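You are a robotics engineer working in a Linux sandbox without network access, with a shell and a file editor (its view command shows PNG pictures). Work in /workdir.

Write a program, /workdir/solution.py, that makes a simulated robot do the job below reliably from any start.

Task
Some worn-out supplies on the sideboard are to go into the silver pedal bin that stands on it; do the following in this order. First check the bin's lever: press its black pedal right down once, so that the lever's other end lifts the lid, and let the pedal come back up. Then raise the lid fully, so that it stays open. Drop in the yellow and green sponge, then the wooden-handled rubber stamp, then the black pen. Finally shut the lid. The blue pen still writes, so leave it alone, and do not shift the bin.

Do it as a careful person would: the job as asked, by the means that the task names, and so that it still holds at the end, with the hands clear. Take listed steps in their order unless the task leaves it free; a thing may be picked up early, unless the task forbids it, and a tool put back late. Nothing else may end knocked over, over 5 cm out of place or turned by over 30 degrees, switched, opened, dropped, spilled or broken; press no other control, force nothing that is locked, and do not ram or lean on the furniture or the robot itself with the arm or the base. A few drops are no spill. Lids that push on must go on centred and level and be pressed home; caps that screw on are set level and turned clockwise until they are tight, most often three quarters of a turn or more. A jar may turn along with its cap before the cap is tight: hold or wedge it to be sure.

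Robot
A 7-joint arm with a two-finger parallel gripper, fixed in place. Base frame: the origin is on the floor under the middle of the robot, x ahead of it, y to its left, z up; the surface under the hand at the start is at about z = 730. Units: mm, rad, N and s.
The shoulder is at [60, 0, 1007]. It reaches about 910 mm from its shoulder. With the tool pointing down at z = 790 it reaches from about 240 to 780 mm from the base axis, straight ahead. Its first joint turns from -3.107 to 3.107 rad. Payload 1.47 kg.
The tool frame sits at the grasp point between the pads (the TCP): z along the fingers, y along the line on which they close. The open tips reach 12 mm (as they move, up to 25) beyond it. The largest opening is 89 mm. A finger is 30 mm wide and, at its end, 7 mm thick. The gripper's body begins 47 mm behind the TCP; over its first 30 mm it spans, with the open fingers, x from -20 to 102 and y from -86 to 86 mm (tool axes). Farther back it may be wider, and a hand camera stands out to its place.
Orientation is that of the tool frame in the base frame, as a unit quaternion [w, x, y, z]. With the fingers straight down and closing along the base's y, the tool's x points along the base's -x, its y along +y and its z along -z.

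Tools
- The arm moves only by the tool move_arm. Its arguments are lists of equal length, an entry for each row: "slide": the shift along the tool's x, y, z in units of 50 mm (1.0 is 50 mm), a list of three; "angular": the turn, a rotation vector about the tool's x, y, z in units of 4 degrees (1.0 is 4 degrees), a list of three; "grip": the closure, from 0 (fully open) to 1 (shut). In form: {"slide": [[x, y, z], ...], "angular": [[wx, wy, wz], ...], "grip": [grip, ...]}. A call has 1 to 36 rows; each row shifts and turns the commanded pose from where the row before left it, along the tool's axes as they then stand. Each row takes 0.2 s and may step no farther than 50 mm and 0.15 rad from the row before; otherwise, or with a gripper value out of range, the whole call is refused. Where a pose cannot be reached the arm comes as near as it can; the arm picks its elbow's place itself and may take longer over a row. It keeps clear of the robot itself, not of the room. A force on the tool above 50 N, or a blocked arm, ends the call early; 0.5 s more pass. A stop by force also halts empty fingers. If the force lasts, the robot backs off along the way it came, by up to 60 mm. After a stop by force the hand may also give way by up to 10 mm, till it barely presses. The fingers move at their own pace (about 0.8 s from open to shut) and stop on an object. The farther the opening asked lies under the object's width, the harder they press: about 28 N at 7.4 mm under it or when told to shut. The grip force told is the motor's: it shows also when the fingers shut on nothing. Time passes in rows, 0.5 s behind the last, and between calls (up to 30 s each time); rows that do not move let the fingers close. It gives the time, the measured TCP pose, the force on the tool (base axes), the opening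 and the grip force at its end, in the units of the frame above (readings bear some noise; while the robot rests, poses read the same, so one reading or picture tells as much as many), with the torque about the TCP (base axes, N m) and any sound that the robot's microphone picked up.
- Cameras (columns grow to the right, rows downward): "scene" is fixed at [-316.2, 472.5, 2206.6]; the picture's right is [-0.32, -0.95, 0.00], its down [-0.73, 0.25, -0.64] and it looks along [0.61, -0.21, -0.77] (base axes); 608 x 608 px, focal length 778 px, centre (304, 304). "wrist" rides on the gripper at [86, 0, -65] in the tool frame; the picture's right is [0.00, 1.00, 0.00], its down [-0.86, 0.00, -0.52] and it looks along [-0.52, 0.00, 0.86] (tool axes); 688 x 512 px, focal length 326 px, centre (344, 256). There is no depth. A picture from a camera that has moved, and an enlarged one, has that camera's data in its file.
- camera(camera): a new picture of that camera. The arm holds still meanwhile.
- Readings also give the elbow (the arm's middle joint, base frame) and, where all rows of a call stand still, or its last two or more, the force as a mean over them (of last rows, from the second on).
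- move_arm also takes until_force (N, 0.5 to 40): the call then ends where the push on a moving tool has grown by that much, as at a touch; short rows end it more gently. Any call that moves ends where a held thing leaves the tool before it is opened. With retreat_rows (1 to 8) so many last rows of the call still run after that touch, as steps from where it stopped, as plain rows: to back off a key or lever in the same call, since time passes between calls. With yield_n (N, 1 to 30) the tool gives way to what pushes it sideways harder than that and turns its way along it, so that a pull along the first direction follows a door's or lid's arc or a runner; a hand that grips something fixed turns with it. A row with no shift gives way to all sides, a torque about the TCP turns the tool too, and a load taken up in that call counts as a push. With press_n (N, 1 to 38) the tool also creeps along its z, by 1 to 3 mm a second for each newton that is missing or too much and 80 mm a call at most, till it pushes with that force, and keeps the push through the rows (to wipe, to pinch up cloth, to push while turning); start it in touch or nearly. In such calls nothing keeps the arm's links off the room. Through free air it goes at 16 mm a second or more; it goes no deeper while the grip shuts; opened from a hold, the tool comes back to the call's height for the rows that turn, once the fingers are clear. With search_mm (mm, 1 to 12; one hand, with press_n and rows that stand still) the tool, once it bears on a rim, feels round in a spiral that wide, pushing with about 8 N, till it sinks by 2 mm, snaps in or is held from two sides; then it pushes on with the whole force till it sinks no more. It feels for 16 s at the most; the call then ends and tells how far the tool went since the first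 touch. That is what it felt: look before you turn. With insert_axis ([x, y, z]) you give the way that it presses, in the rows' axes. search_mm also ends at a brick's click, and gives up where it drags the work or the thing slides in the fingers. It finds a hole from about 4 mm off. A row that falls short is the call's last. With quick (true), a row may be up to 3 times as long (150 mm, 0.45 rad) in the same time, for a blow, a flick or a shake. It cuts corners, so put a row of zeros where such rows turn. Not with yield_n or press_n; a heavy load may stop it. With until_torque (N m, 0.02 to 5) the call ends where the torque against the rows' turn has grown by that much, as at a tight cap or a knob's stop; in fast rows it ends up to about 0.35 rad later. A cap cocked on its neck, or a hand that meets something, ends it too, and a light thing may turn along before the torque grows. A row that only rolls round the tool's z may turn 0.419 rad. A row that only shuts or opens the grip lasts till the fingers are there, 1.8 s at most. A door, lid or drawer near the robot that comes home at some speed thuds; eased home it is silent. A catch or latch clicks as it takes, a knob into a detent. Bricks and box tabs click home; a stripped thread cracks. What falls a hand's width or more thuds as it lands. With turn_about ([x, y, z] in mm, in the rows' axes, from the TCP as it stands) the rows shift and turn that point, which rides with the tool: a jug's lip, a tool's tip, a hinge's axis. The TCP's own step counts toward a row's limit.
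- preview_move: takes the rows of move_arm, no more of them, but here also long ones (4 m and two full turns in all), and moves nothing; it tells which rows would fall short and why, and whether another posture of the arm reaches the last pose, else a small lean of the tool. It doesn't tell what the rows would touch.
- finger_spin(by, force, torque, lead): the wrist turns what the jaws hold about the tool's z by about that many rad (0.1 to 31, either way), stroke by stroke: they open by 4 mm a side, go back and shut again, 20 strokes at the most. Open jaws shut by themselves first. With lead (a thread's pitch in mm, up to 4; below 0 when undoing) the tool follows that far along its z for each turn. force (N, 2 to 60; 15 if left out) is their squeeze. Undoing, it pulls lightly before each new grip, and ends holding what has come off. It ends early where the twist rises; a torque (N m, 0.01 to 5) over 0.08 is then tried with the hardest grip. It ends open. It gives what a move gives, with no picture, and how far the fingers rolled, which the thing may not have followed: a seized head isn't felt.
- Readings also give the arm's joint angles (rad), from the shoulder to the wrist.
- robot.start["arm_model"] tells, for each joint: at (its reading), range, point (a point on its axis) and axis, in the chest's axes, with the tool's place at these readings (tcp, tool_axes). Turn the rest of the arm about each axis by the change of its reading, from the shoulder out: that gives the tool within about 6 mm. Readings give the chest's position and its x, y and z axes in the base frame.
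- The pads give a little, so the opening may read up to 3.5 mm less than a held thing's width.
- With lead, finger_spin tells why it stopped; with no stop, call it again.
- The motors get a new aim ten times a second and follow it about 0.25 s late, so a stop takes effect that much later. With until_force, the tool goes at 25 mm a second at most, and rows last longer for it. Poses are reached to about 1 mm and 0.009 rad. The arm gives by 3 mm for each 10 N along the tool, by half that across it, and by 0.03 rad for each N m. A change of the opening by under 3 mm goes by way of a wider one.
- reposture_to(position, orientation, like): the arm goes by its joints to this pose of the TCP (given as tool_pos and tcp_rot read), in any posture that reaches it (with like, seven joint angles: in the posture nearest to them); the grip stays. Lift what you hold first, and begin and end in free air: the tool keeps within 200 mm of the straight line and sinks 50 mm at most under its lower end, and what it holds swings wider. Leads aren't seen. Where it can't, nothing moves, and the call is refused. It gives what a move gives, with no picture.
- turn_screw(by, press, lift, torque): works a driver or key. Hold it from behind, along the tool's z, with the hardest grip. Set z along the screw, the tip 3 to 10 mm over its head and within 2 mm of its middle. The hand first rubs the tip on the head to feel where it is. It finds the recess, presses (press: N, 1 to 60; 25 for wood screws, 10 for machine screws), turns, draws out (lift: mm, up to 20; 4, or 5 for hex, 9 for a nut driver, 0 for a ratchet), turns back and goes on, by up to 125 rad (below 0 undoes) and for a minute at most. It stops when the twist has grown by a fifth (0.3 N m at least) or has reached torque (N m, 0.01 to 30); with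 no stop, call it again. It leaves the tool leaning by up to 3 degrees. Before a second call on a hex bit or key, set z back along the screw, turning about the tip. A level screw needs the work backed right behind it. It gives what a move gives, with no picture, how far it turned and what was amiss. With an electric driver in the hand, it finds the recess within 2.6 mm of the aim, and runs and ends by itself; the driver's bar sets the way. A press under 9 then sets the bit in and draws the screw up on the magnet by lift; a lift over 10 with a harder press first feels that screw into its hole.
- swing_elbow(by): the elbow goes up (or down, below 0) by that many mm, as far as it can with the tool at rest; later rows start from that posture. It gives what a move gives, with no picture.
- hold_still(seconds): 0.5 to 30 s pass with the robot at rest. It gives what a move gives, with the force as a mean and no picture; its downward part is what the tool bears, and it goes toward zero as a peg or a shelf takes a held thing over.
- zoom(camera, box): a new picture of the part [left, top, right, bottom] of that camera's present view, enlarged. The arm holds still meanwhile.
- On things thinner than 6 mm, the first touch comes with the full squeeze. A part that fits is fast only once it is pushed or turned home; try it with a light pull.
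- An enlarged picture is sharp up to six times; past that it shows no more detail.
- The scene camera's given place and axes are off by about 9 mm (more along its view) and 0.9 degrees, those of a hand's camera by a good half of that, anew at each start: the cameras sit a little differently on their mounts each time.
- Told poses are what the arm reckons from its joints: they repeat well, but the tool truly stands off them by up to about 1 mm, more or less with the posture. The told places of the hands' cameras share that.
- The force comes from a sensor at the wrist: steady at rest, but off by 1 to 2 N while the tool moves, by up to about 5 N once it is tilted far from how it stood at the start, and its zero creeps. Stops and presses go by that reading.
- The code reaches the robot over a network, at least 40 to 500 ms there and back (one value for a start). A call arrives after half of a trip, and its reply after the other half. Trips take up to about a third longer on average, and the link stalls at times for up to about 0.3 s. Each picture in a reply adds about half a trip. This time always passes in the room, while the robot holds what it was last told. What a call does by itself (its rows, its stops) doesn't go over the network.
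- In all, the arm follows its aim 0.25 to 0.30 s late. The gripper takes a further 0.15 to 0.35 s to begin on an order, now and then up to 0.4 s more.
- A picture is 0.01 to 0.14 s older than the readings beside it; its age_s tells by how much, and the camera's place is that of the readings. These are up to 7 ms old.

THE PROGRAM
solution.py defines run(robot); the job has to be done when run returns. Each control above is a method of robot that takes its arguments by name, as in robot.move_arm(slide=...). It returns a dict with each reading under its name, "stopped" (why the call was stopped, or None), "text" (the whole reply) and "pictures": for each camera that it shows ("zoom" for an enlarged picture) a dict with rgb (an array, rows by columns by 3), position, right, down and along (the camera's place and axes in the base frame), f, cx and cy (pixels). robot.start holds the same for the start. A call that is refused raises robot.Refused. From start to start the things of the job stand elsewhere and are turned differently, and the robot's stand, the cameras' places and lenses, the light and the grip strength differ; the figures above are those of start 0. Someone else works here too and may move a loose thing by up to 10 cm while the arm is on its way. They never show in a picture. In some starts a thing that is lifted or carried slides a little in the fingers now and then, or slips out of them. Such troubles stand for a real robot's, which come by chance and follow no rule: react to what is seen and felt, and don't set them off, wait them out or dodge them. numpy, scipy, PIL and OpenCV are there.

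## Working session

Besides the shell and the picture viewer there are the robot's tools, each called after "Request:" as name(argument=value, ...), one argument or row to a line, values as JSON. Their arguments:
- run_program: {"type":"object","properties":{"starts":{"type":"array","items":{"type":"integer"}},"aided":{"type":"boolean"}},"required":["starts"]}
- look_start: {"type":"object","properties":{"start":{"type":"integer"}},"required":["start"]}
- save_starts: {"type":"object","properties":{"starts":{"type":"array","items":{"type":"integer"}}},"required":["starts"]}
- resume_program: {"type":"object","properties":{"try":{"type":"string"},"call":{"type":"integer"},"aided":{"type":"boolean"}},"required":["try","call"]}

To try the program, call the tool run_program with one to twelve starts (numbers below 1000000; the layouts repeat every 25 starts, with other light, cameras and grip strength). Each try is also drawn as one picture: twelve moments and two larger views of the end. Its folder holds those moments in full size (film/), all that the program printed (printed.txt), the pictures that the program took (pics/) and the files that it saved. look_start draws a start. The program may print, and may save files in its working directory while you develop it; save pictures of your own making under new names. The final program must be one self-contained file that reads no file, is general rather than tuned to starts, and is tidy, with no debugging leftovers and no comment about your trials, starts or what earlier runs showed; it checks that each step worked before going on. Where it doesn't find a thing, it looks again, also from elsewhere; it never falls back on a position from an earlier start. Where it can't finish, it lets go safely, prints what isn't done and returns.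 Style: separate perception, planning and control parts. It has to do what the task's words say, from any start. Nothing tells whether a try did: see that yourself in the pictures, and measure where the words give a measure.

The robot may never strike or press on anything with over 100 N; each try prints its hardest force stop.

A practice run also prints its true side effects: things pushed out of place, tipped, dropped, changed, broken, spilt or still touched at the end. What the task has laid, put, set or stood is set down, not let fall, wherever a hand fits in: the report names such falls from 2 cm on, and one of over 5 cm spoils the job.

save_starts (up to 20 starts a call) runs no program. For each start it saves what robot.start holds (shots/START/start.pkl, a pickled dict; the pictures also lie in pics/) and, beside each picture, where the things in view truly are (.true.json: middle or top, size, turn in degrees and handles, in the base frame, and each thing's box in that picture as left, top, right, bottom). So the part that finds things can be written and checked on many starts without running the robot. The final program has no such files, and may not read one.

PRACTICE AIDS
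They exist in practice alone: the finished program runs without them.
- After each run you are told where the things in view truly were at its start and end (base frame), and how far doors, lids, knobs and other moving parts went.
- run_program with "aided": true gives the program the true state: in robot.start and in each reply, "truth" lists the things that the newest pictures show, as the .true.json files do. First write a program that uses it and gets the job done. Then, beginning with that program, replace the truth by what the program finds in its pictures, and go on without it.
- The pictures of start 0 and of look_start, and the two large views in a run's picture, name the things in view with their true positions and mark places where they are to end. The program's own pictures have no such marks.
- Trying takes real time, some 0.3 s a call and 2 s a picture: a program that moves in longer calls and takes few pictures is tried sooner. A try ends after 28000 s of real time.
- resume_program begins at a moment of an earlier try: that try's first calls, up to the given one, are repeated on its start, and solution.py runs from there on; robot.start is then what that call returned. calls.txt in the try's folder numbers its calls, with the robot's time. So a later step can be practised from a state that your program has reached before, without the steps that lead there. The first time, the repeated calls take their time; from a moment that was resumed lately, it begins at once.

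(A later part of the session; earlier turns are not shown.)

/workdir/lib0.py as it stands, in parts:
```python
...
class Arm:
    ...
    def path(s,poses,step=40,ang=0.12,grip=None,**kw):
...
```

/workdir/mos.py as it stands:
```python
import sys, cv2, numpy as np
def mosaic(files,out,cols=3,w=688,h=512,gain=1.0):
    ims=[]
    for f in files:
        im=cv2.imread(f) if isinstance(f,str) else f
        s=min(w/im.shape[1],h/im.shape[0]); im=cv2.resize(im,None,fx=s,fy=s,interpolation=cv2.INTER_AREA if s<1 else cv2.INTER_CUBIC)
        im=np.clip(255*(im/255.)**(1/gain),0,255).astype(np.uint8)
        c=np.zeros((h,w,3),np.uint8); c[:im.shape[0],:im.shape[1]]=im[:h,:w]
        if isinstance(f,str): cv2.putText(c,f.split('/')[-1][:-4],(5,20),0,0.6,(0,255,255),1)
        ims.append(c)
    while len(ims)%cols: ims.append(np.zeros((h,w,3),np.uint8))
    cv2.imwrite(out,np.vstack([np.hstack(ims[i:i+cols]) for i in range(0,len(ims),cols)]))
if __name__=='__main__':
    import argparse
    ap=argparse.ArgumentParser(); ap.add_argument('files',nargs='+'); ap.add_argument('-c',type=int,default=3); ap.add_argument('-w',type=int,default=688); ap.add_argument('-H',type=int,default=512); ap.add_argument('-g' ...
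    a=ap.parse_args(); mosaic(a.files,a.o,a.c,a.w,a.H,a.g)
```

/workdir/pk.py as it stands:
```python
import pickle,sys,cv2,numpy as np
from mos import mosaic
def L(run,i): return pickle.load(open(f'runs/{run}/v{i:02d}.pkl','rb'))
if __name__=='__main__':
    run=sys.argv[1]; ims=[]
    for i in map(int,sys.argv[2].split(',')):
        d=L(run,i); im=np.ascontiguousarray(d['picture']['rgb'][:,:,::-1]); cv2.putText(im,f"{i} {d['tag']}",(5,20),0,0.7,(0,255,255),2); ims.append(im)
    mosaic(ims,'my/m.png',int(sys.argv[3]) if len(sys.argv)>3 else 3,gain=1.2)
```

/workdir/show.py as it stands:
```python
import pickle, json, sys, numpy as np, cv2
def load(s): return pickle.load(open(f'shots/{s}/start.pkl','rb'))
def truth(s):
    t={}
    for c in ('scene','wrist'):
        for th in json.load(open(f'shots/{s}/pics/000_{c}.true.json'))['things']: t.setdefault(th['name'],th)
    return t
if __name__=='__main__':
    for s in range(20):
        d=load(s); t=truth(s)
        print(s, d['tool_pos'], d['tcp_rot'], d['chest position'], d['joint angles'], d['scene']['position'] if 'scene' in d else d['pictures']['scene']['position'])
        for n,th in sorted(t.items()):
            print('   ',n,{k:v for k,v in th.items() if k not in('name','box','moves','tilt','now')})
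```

```bash
cd /workdir; for s in 4 6 1 23 7 8 9 10; do echo == $s; grep -E "MOVED|preview|^plan Grip|^plan Lid|^plan \[\[.*\]\] [0-9]{2}" runs/008_start$s/printed.txt | cut -c1-150; grep -E "^(touch|down|bottom|up |travel)" runs/008_start$s/printed.txt | sed -E 's/J \[[^]]*\]//; s/stopped in row ([0-9]+).*/STOP\1/' | cut -c1-150; done
```

```text
== 4
plan LidHold(around=(0, 60), under=(-25, 45), flip=1) 7.6 4
plan Grip(yaw=0, lean_y=0, lean_x=0) 1.7 6
plan Grip(yaw=240, lean_y=12, lean_x=-15) 3.7 5
plan Grip(yaw=150, lean_y=24, lean_x=-10) 21.2 3
plan LidHold(around=(0, 90), under=(-25, 35), flip=1) 10.2 3
touch t 21.5 p [621.6, 155.0, 801.9] miss [0. 0. 0.] F [-0.2, -0.7, 1.6] w 0.0 21.6  stop STOP10
down t 23.6 p [622.7, 155.6, 793.3] miss [1.1 0.6 8.4] F [-4.6, -1.6, 14.4] w 0.0 21.7  stop None None
bottom t 27.3 p [623.1, 155.3, 773.8] miss [0. 0. 0.] F [-1.0, -0.6, 3.7] w 0.0 21.9  stop STOP14
travel 28.100000000000023
up t 33.0 p [621.8, 155.2, 807.3] miss [-0.7  0.7 -1.2] F [0.0, -0.4, 1.2] w 0.0 19.7  stop None thud
== 6
plan [[-0.59, 0.59, -0.56], [0.71, 0.71, -0.0], [0.4, -0.4, -0.83]] 10.4 1
plan LidHold(around=(0, 90), under=(-25, 45), flip=1) 8.3 3
plan Grip(yaw=180, lean_y=12, lean_x=0) 2.3 3
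plan Grip(yaw=120, lean_y=12, lean_x=15) 3.7 3
plan Grip(yaw=0, lean_y=12, lean_x=5) 4.9 4
plan Grip(yaw=0, lean_y=12, lean_x=0) 2.8 1
plan LidHold(around=(0, 90), under=(-25, 35), flip=1) 9.7 3
touch t 26.3 p [552.6, -57.8, 802.8] miss [0. 0. 0.] F [-0.1, 0.1, 0.6] w 0.0 21.6  stop STOP12
down t 28.6 p [552.6, -57.9, 791.6] miss [ 0.  -0.1  5.8] F [-4.4, 0.6, 12.6] w 0.0 22.3  stop None None
bottom t 32.3 p [553.0, -58.5, 774.5] miss [0. 0. 0.] F [-1.2, 0.4, 2.7] w 0.0 22.1  stop STOP14
travel 28.299999999999955
up t 38.4 p [551.5, -57.2, 808.9] miss [-1.   0.3  0.4] F [-0.2, 0.4, 0.2] w 0.0 22.8  stop None thud
== 1
plan [[-0.83, -0.0, -0.56], [-0.0, 1.0, -0.0], [0.56, 0.0, -0.83]] 12.2 1
plan LidHold(around=(0, 60), under=(-25, 45), flip=-1) 8.3 8
plan Grip(yaw=0, lean_y=0, lean_x=0) 2.9 9
plan Grip(yaw=60, lean_y=-12, lean_x=15) 4.7 2
plan Grip(yaw=0, lean_y=12, lean_x=0) 4.4 3
plan LidHold(around=(0, 90), under=(-25, 35), flip=1) 10.2 6
touch t 23.5 p [430.0, 250.3, 802.1] miss [0. 0. 0.] F [-0.9, -0.7, 0.5] w 0.0 22.0  stop STOP12
down t 25.6 p [430.2, 250.3, 790.7] miss [0.2 0.  5.6] F [-4.3, -3.0, 12.5] w 0.0 21.9  stop None None
bottom t 28.9 p [430.6, 250.3, 774.1] miss [0. 0. 0.] F [-1.6, -0.7, 2.4] w 0.0 22.2  stop STOP13
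travel 28.0
up t 34.5 p [429.6, 250.4, 805.9] miss [0. 0. 0.] F [-0.8, -0.3, 0.2] w 0.0 19.5  stop None thud
== 23
plan [[-0.83, -0.0, -0.56], [-0.0, 1.0, -0.0], [0.56, 0.0, -0.83]] 10.9 1
plan LidHold(around=(0, 60), under=(-25, 45), flip=-1) 8.5 9
plan Grip(yaw=180, lean_y=12, lean_x=0) 2.4 6
plan Grip(yaw=60, lean_y=-12, lean_x=15) 4.0 4
plan Grip(yaw=0, lean_y=12, lean_x=0) 3.4 3
plan LidHold(around=(0, 90), under=(-25, 35), flip=1) 10.4 5
touch t 26.8 p [482.0, 250.9, 802.5] miss [0. 0. 0.] F [-0.3, -0.1, 0.6] w 0.0 17.0  stop STOP12
down t 29.1 p [482.1, 251.2, 791.7] miss [0.1 0.3 6.2] F [-4.5, -3.4, 12.8] w 0.0 16.4  stop None None
bottom t 32.8 p [482.7, 251.1, 774.5] miss [0. 0. 0.] F [-1.3, -0.8, 3.0] w 0.0 16.8  stop STOP14
travel 28.0
up t 39.0 p [480.6, 250.4, 808.5] miss [-0.3  0.4 -0. ] F [-0.1, 0.0, 0.2] w 0.0 17.2  stop None thud
== 7
plan [[-0.83, -0.0, -0.56], [-0.0, 1.0, -0.0], [0.56, 0.0, -0.83]] 12.7 1
plan LidHold(around=(0, 30), under=(-25, 45), flip=1) 7.2 3
plan Grip(yaw=0, lean_y=-12, lean_x=0) 2.3 5
plan Grip(yaw=60, lean_y=-12, lean_x=15) 3.8 7
plan Grip(yaw=30, lean_y=24, lean_x=0) 10.2 5
plan LidHold(around=(0, 90), under=(-25, 35), flip=1) 10.5 4
touch t 27.6 p [378.8, 301.4, 801.5] miss [0. 0. 0.] F [0.5, -0.6, 0.3] w 0.0 22.0  stop STOP12
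down t 29.9 p [378.8, 301.5, 790.0] miss [0.  0.1 5.5] F [-2.6, -4.0, 12.1] w 0.0 21.8  stop None None
bottom t 33.5 p [379.3, 301.4, 773.3] miss [0. 0. 0.] F [-0.5, -1.7, 2.7] w 0.0 21.8  stop STOP13
travel 28.200000000000045
up t 39.9 p [379.9, 298.3, 808.0] miss [-1.  -1.7 -0.5] F [0.1, -0.6, -0.3] w 0.0 21.5  stop None thud
== 8
plan [[-0.83, -0.0, -0.56], [-0.0, 1.0, -0.0], [0.56, 0.0, -0.83]] 12.6 1
plan LidHold(around=(0, 30), under=(-25, 45), flip=1) 7.3 4
plan Grip(yaw=0, lean_y=-12, lean_x=0) 2.3 5
plan Grip(yaw=60, lean_y=-12, lean_x=15) 3.8 7
plan Grip(yaw=30, lean_y=24, lean_x=0) 10.2 5
plan Grip(yaw=0, lean_y=12, lean_x=5) 20.7 1
plan LidHold(around=(0, 90), under=(-25, 35), flip=1) 10.5 5
touch t 24.4 p [381.8, 300.5, 802.0] miss [0. 0. 0.] F [-0.3, -0.1, -0.3] w 0.0 21.4  stop STOP11
down t 26.6 p [381.6, 300.3, 790.1] miss [-0.2 -0.2  5.1] F [-3.1, -3.2, 12.1] w 0.0 21.6  stop None None
bottom t 30.1 p [382.3, 300.4, 774.1] miss [0. 0. 0.] F [-1.1, -0.7, 3.1] w 0.0 22.1  stop STOP14
travel 27.899999999999977
up t 35.9 p [380.4, 300.3, 808.1] miss [-0.5  0.3 -0.4] F [-0.2, -0.1, -0.2] w 0.0 22.7  stop None thud
== 9
plan [[-0.83, -0.0, -0.56], [-0.0, 1.0, -0.0], [0.56, 0.0, -0.83]] 12.6 1
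plan LidHold(around=(0, 30), under=(-25, 45), flip=1) 7.3 4
plan Grip(yaw=0, lean_y=-12, lean_x=0) 2.3 5
plan Grip(yaw=60, lean_y=-12, lean_x=15) 3.8 7
plan Grip(yaw=30, lean_y=24, lean_x=0) 10.2 5
plan LidHold(around=(0, 90), under=(-25, 35), flip=1) 10.5 4
touch t 23.9 p [381.4, 300.2, 802.2] miss [0. 0. 0.] F [-0.6, -0.2, 0.9] w 0.0 22.0  stop STOP12
down t 26.0 p [381.5, 300.1, 790.3] miss [ 0.1 -0.1  5.1] F [-3.0, -3.3, 12.6] w 0.0 21.6  stop None None
bottom t 29.3 p [382.3, 300.0, 774.2] miss [0. 0. 0.] F [-1.0, -1.0, 3.0] w 0.0 21.5  stop STOP13
travel 28.0
up t 34.9 p [379.0, 300.1, 808.6] miss [-1.9  0.1  0.1] F [-0.2, -0.1, 0.1] w 0.0 21.3  stop None thud
== 10
plan [[-0.83, -0.0, -0.56], [-0.0, 1.0, -0.0], [0.56, 0.0, -0.83]] 12.6 1
plan LidHold(around=(0, 30), under=(-25, 45), flip=1) 7.3 4
plan Grip(yaw=0, lean_y=-12, lean_x=0) 2.3 5
plan Grip(yaw=60, lean_y=-12, lean_x=15) 3.7 7
plan Grip(yaw=30, lean_y=24, lean_x=0) 10.2 5
plan LidHold(around=(0, 90), under=(-25, 35), flip=1) 10.5 4
touch t 24.5 p [380.5, 301.0, 802.2] miss [0. 0. 0.] F [-0.5, -0.3, 0.9] w 0.0 22.3  stop STOP12
down t 26.7 p [380.4, 301.4, 790.7] miss [-0.1  0.4  5.5] F [-3.2, -3.4, 12.5] w 0.0 22.0  stop None None
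bottom t 30.1 p [381.1, 301.2, 774.4] miss [0. 0. 0.] F [-1.1, -0.7, 2.7] w 0.0 22.1  stop STOP14
travel 27.800000000000068
up t 35.9 p [380.6, 298.0, 806.6] miss [0. 0. 0.] F [-0.2, -0.5, 0.3] w 0.0 21.8  stop None thud
```

```bash
cd /workdir; for s in 6 8; do echo == $s; grep -n -A22 -E "plan Grip" runs/008_start$s/printed.txt | sed -E 's/J \[[^]]*\]//; s/stopped in row ([0-9]+)/STOP\1/' | grep -v snap | cut -c1-210 | tail -32 | head -18; done; python3 - <<'E'
import sys; sys.path.insert(0,'.')
from pk import L
for s in (6,8):
    for i in range(20,28):
        d=L(f'008_start{s}',i); print(s,i,d['tag'],[(t['name'],t['centre'],t.get('yaw'),t.get('tilt')) for t in d['seen'] if 'pen' in t['name']])
E
python3 pk.py 008_start8 21,22,23,24,25,26
```

```text
== 6
48-at t 141.6 p [521.7, -325.6, 794.3] miss [-0.5 -0.   0.5] F [0.0, -0.4, 0.1] w 59.5 0.0  stop None None
49-   vs planned [-0.51710909 -0.00595177  0.4656318 ]
51-shut t 144.1 p [521.7, -325.6, 794.4] miss [-0.5 -0.   0.6] F [0.2, -0.1, 0.3] w 30.0 28.3  stop None None
52-lift t 146.4 p [499.2, -342.7, 874.0] miss [-0.8 -0.3 -0.1] F [0.1, -0.2, -0.5] w 30.0 24.9  stop None None
54-plan [[0.69, -0.69, 0.22], [-0.69, -0.72, -0.11], [0.23, -0.08, -0.97]] 2.5 3
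55-go t 154.1 p [658.7, -155.0, 1178.3] miss [-1.2  1.4 -0.3] F [0.0, -0.2, -0.4] w 30.0 27.8  stop None None
57-in t 157.4 p [659.4, -155.4, 1065.9] miss [-0.5  1.   0.9] F [0.0, -0.1, -0.5] w 30.0 27.9  stop None None
58-open t 159.2 p [659.4, -155.6, 1065.8] miss [-0.5  0.8  0.8] F [-0.1, 0.0, 0.2] w 57.5 0.1  stop None None
59-out t 161.9 p [658.9, -155.3, 1179.1] miss [-1.   1.1  0.5] F [0.0, 0.0, 0.3] w 57.5 0.1  stop None None
61:plan Grip(yaw=0, lean_y=12, lean_x=5) 4.9 4
62-go t 170.8 p [692.1, 82.9, 843.6] miss [-0.4  0.7 -0.3] F [0.0, 0.2, 0.4] w 88.5 0.1  stop None None
64-at t 178.7 p [683.9, 64.5, 759.2] miss [0. 0. 0.] F [-0.4, 0.0, 0.9] w 37.5 0.2  stop STOP13: the force on the tool changed by as much as was asked; the commanded pose now lies on the row's line, as far alon
65-   vs planned [-1.36560964 -0.05759064 -1.82525146]
66-back t 180.1 p [684.8, 65.3, 761.0] miss [ 0.7  0.4 -0.2] F [-0.1, -0.1, 0.1] w 37.5 0.0  stop None None
68-shut t 182.4 p [684.5, 65.2, 760.7] miss [ 0.4  0.3 -0.5] F [-0.2, -0.2, -0.2] w 10.0 27.5  stop None None
69-lift t 184.9 p [692.5, 81.6, 839.3] miss [0. 0. 0.] F [-0.4, -0.1, 0.0] w 0.0 22.8  stop STOP7: the held thing left the tool; the commanded pose is now the measured one None
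71:plan Grip(yaw=0, lean_y=12, lean_x=0) 2.8 1
72-go t 190.3 p [703.8, 88.1, 842.9] miss [-0.  -0.3  0.7] F [-0.1, 0.2, 0.1] w 88.8 0.0  stop None None
== 8
46-go t 124.3 p [555.1, 61.1, 873.4] miss [ 1.2 -0.3 -0.7] F [0.1, -0.4, -0.2] w 88.5 0.1  stop None None
48-at t 130.8 p [551.0, 88.8, 792.6] miss [ 0.9 -0.2 -1.2] F [-0.1, -0.9, 0.1] w 60.5 0.0  stop None None
49-   vs planned [ 0.86646806 -0.22635699 -1.2343682 ]
51-shut t 133.3 p [551.1, 88.7, 793.1] miss [ 1.  -0.3 -0.7] F [0.2, -0.4, -0.1] w 30.0 28.0  stop None None
52-lift t 135.5 p [554.5, 61.0, 873.0] miss [ 0.6 -0.4 -1.1] F [0.1, 0.0, -1.3] w 30.0 27.8  stop None None
54-plan [[-0.0, 1.0, 0.0], [1.0, 0.0, 0.0], [0.0, 0.0, -1.0]] 1.3 6
55-go t 143.0 p [527.2, 288.1, 1171.7] miss [-0.   0.1 -0.3] F [0.0, -0.4, -0.3] w 30.0 27.6  stop None None
57-in t 145.7 p [527.4, 287.7, 1064.2] miss [ 0.2 -0.3 -0.8] F [0.1, -0.3, -0.1] w 30.0 27.9  stop None None
58-open t 147.1 p [527.4, 287.8, 1063.8] miss [ 0.2 -0.2 -1.2] F [0.0, 0.0, -0.3] w 57.7 0.0  stop None thud
59-out t 149.5 p [527.4, 288.4, 1170.4] miss [ 0.2  0.4 -1.6] F [0.0, -0.2, -0.7] w 57.7 0.0  stop None None
61:plan Grip(yaw=30, lean_y=24, lean_x=0) 10.2 5
62-go t 157.9 p [368.2, 514.7, 837.2] miss [ 0.1 -0.  -0.9] F [0.1, 0.3, -0.5] w 88.5 0.0  stop None None
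64-at t 165.4 p [386.6, 483.2, 755.7] miss [ 0.2  0.2 -0.2] F [-1.0, -0.7, 2.5] w 55.8 0.1  stop None None
65-   vs planned [ 1.26322051 -1.60898565 -4.73960304]
67-shut t 168.2 p [384.7, 484.0, 757.7] miss [-1.7  1.   1.8] F [-4.0, -1.3, 8.0] w 0.0 20.9  stop None None
68-lift t 170.3 p [367.8, 515.1, 837.7] miss [-0.3  0.4 -0.4] F [-0.1, 0.6, -0.2] w 0.0 21.1  stop None None
70:plan Grip(yaw=0, lean_y=12, lean_x=5) 20.7 1
71-go t 175.6 p [445.5, 547.5, 843.4] miss [ 0.4  0.  -0.5] F [-0.4, 0.5, -0.3] w 88.9 0.0  stop None None
6 20 dropped rubber stamp [('pen', [683.0, 59.0, 735.0], 45.0, 0)]
6 21 grip black pen [('pen', [683.0, 59.0, 735.0], 45.0, 0), ('pen', [933.0, -14.0, 735.0], 45.0, 0)]
6 22 at black pen [('pen', [683.0, 59.0, 735.0], 45.0, 0)]
6 23 held black pen [('pen', [688.0, 72.0, 736.0], 46.0, 54), ('pen', [933.0, -14.0, 735.0], 45.0, 0)]
6 24 grip black pen [('pen', [688.0, 72.0, 736.0], 46.0, 54), ('pen', [933.0, -14.0, 735.0], 45.0, 0)]
6 25 at black pen [('pen', [688.0, 72.0, 736.0], 46.0, 54)]
6 26 held black pen [('pen', [700.0, 84.0, 819.0], 45.0, 52), ('pen', [933.0, -14.0, 735.0], 45.0, 0)]
6 27 over black pen [('pen', [659.0, -165.0, 1126.0], -136.0, 50)]
8 20 dropped rubber stamp [('pen', [391.0, 475.0, 735.0], 90.0, 0)]
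8 21 grip black pen [('pen', [391.0, 475.0, 735.0], 90.0, 0), ('pen', [620.0, 600.0, 735.0], 90.0, 0)]
8 22 at black pen [('pen', [454.0, 524.0, 734.0], 88.0, 54), ('pen', [620.0, 600.0, 735.0], 90.0, 0)]
8 23 held black pen [('pen', [454.0, 524.0, 734.0], 88.0, 54), ('pen', [620.0, 600.0, 735.0], 90.0, 0)]
8 24 grip black pen [('pen', [454.0, 524.0, 734.0], 88.0, 54), ('pen', [620.0, 600.0, 735.0], 90.0, 0)]
8 25 at black pen [('pen', [454.0, 524.0, 734.0], 88.0, 54), ('pen', [620.0, 600.0, 735.0], 90.0, 0)]
8 26 held black pen [('pen', [447.0, 542.0, 818.0], 88.0, 51), ('pen', [620.0, 600.0, 735.0], 90.0, 0)]
8 27 over black pen [('pen', [531.0, 300.0, 1135.0], 89.0, 57)]
```

View /workdir/my/m.png

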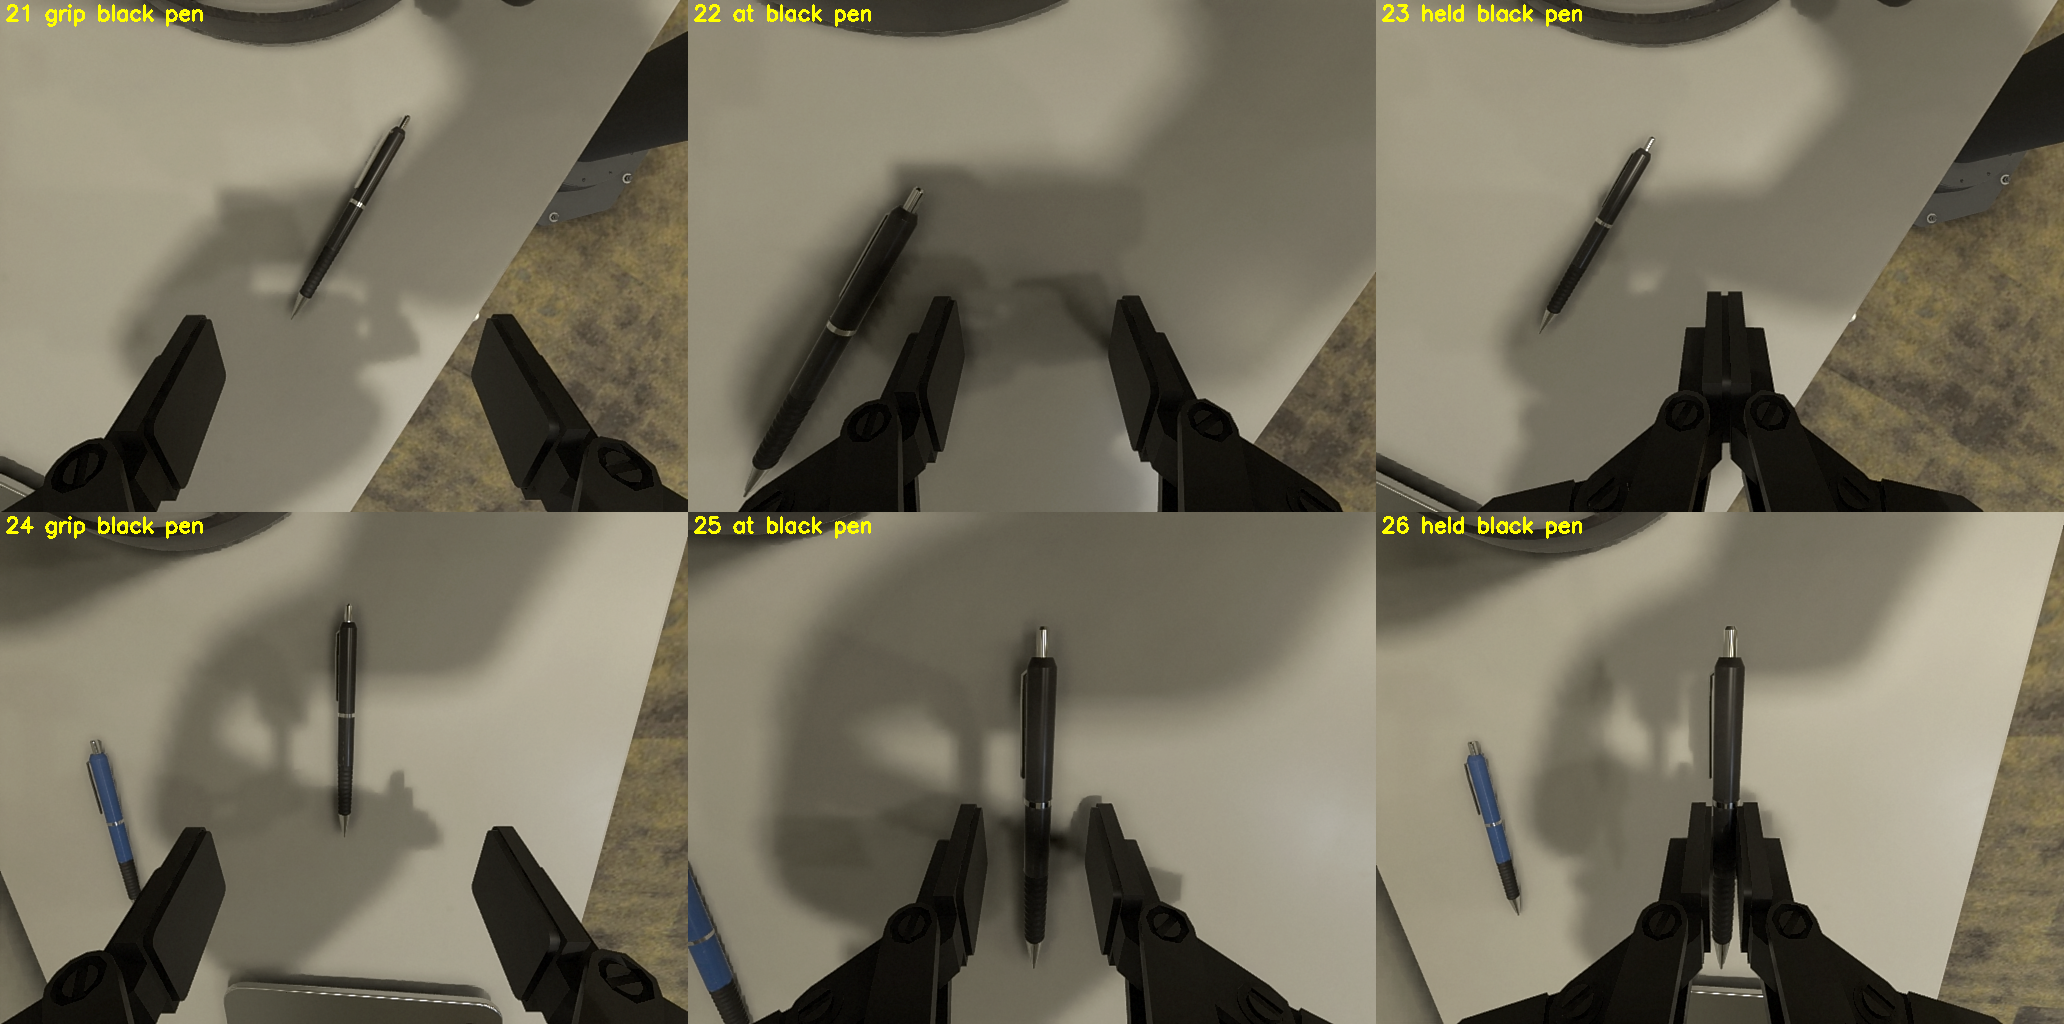

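```bash
cd /workdir; cat > data.py <<'E'
import pickle,glob,numpy as np,os,json
from scipy.spatial.transform import Rotation
from show import load,truth
RUNS=['007_start3']+[f'008_start{s}' for s in (4,6,1,23,7,8,9,10)]
def views(run): return [pickle.load(open(f,'rb')) for f in sorted(glob.glob(f'runs/{run}/v*.pkl'))]
SHOTS=sorted(int(s) for s in os.listdir('shots'))
E
python3 - <<'E'
from data import *
np.set_printoptions(precision=4,suppress=True,linewidth=200)
for s in SHOTS[:8]:
    d=load(s); p=d['pictures']['wrist']; w,x,y,z=d['tcp_rot']; R=Rotation.from_quat([x,y,z,w]).as_matrix()
    print(s,(np.array(p['position'])-d['tool_pos'])@R,np.array(p['along'])@R,np.array(p['right'])@R,p['f'],p['cx'],p['cy'],p['rgb'].shape,p['rgb'].dtype)
for d in views(RUNS[0])[:12]:
    if d['camera']!='wrist': continue
    p=d['picture']; r=d['reading']; w,x,y,z=r['tcp_rot']; R=Rotation.from_quat([x,y,z,w]).as_matrix()
    print(d['tag'],(np.array(p['position'])-r['tool_pos'])@R,np.array(p['along'])@R,r['tcp_rot'],p.keys() if d['tag']=='look' else '')
E
grep -m3 -n camera runs/007_start3/calls.txt | cut -c1-300; python3 - <<'E'
import cv2,numpy as np,sys
sys.path.insert(0,'/workdir')
import os; os.chdir('/workdir')
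from pk import L
from mos import mosaic
def crop(run,i,b,s):
    im=L(run,i)['picture']['rgb'][b[1]:b[3],b[0]:b[2],::-1]; return cv2.resize(np.ascontiguousarray(im),None,fx=s,fy=s,interpolation=cv2.INTER_CUBIC)
mosaic([crop('008_start8',21,(110,300,340,470),3),crop('008_start8',3,(200,120,520,330),2.1),crop('008_start8',2,(230,280,520,450),2.3),crop('008_start8',17,(270,180,560,480),1.7),crop('008_start8',16,(280,100,480,300),2.5),crop('008_start8',7,(230,60,560,340),1.8)],'my/m.png',3,gain=1.7)
E
```

```text
0 [ 87.5   0.1 -65. ] [-0.5161 -0.0017  0.8565] [0.0009 1.     0.0025] 326.0 344.0 256.0 (512, 688, 3) uint8
1 [ 87.1706  -0.4559 -65.2735] [-0.515   0.0018  0.8573] [-0.0002  1.     -0.0021] 326.0 344.0 256.0 (512, 688, 3) uint8
2 [ 86.7988   0.6736 -64.8   ] [-0.5174 -0.0002  0.8558] [0.0002 1.     0.0004] 326.0 344.0 256.0 (512, 688, 3) uint8
3 [ 85.2691   0.5008 -65.17  ] [-0.5171 -0.0005  0.8559] [-0.0009  1.      0.0001] 326.0 344.0 256.0 (512, 688, 3) uint8
4 [ 87.3993  -0.5052 -65.1993] [-0.5165  0.      0.8562] [0.0007 1.     0.0004] 326.0 344.0 256.0 (512, 688, 3) uint8
5 [ 86.8718   0.8654 -65.2782] [-0.5166  0.0008  0.8561] [-0.0006  1.     -0.0013] 326.0 344.0 256.0 (512, 688, 3) uint8
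6 [ 86.4   1.  -65.2] [-0.518  -0.0001  0.8553] [-0.0002  1.      0.0001] 326.0 344.0 256.0 (512, 688, 3) uint8
7 [ 84.8301   0.8022 -64.0324] [-0.518   0.001   0.8555] [ 0.0006  1.     -0.0008] 326.0 344.0 256.0 (512, 688, 3) uint8
look [ 85.7014   0.5132 -65.0371] [-0.5168  0.0014  0.856 ] [0.065, 0.101, 0.99, 0.068] dict_keys(['position', 'right', 'down', 'along', 'f', 'cx', 'cy', 'age_s', 'rgb'])
look2 [ 85.985    0.5001 -64.8508] [-0.5179  0.0025  0.8554] [0.213, 0.065, 0.973, 0.061] 
pedal [ 85.7113   0.2015 -64.5262] [-0.5174  0.0002  0.8557] [0.289, -0.001, 0.957, 0.0] 
pedal_after [ 85.5983   0.5475 -64.427 ] [-0.519  -0.0008  0.8547] [0.293, -0.001, 0.956, 0.002] 
lid_before [ 86.5743   0.0403 -64.1702] [-0.5158  0.0014  0.8567] [0.392, 0.589, 0.588, 0.391] 
lid_stroke [ 86.5464   0.8802 -64.2097] [-0.5167  0.0009  0.8562] [0.392, 0.588, 0.59, 0.39] 
lid_stroke [ 86.8593   0.6053 -64.2923] [-0.5151 -0.0001  0.8572] [0.073, 0.715, 0.565, 0.405] 
lid_stroke [ 86.5622   0.5166 -63.7674] [-0.5165 -0.0003  0.8564] [0.078, 0.709, 0.571, 0.407] 
grip sponge [ 85.8245   0.1411 -64.9509] [-0.5187  0.0007  0.855 ] [0.104, -0.003, 0.995, -0.001] 
at sponge [ 85.5035   0.4377 -65.0818] [-0.5174  0.0008  0.8557] [0.105, 0.003, 0.995, -0.001] 
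4:4 10.5 s camera
7:7 13.0 s camera
11:11 18.5 s camera
```

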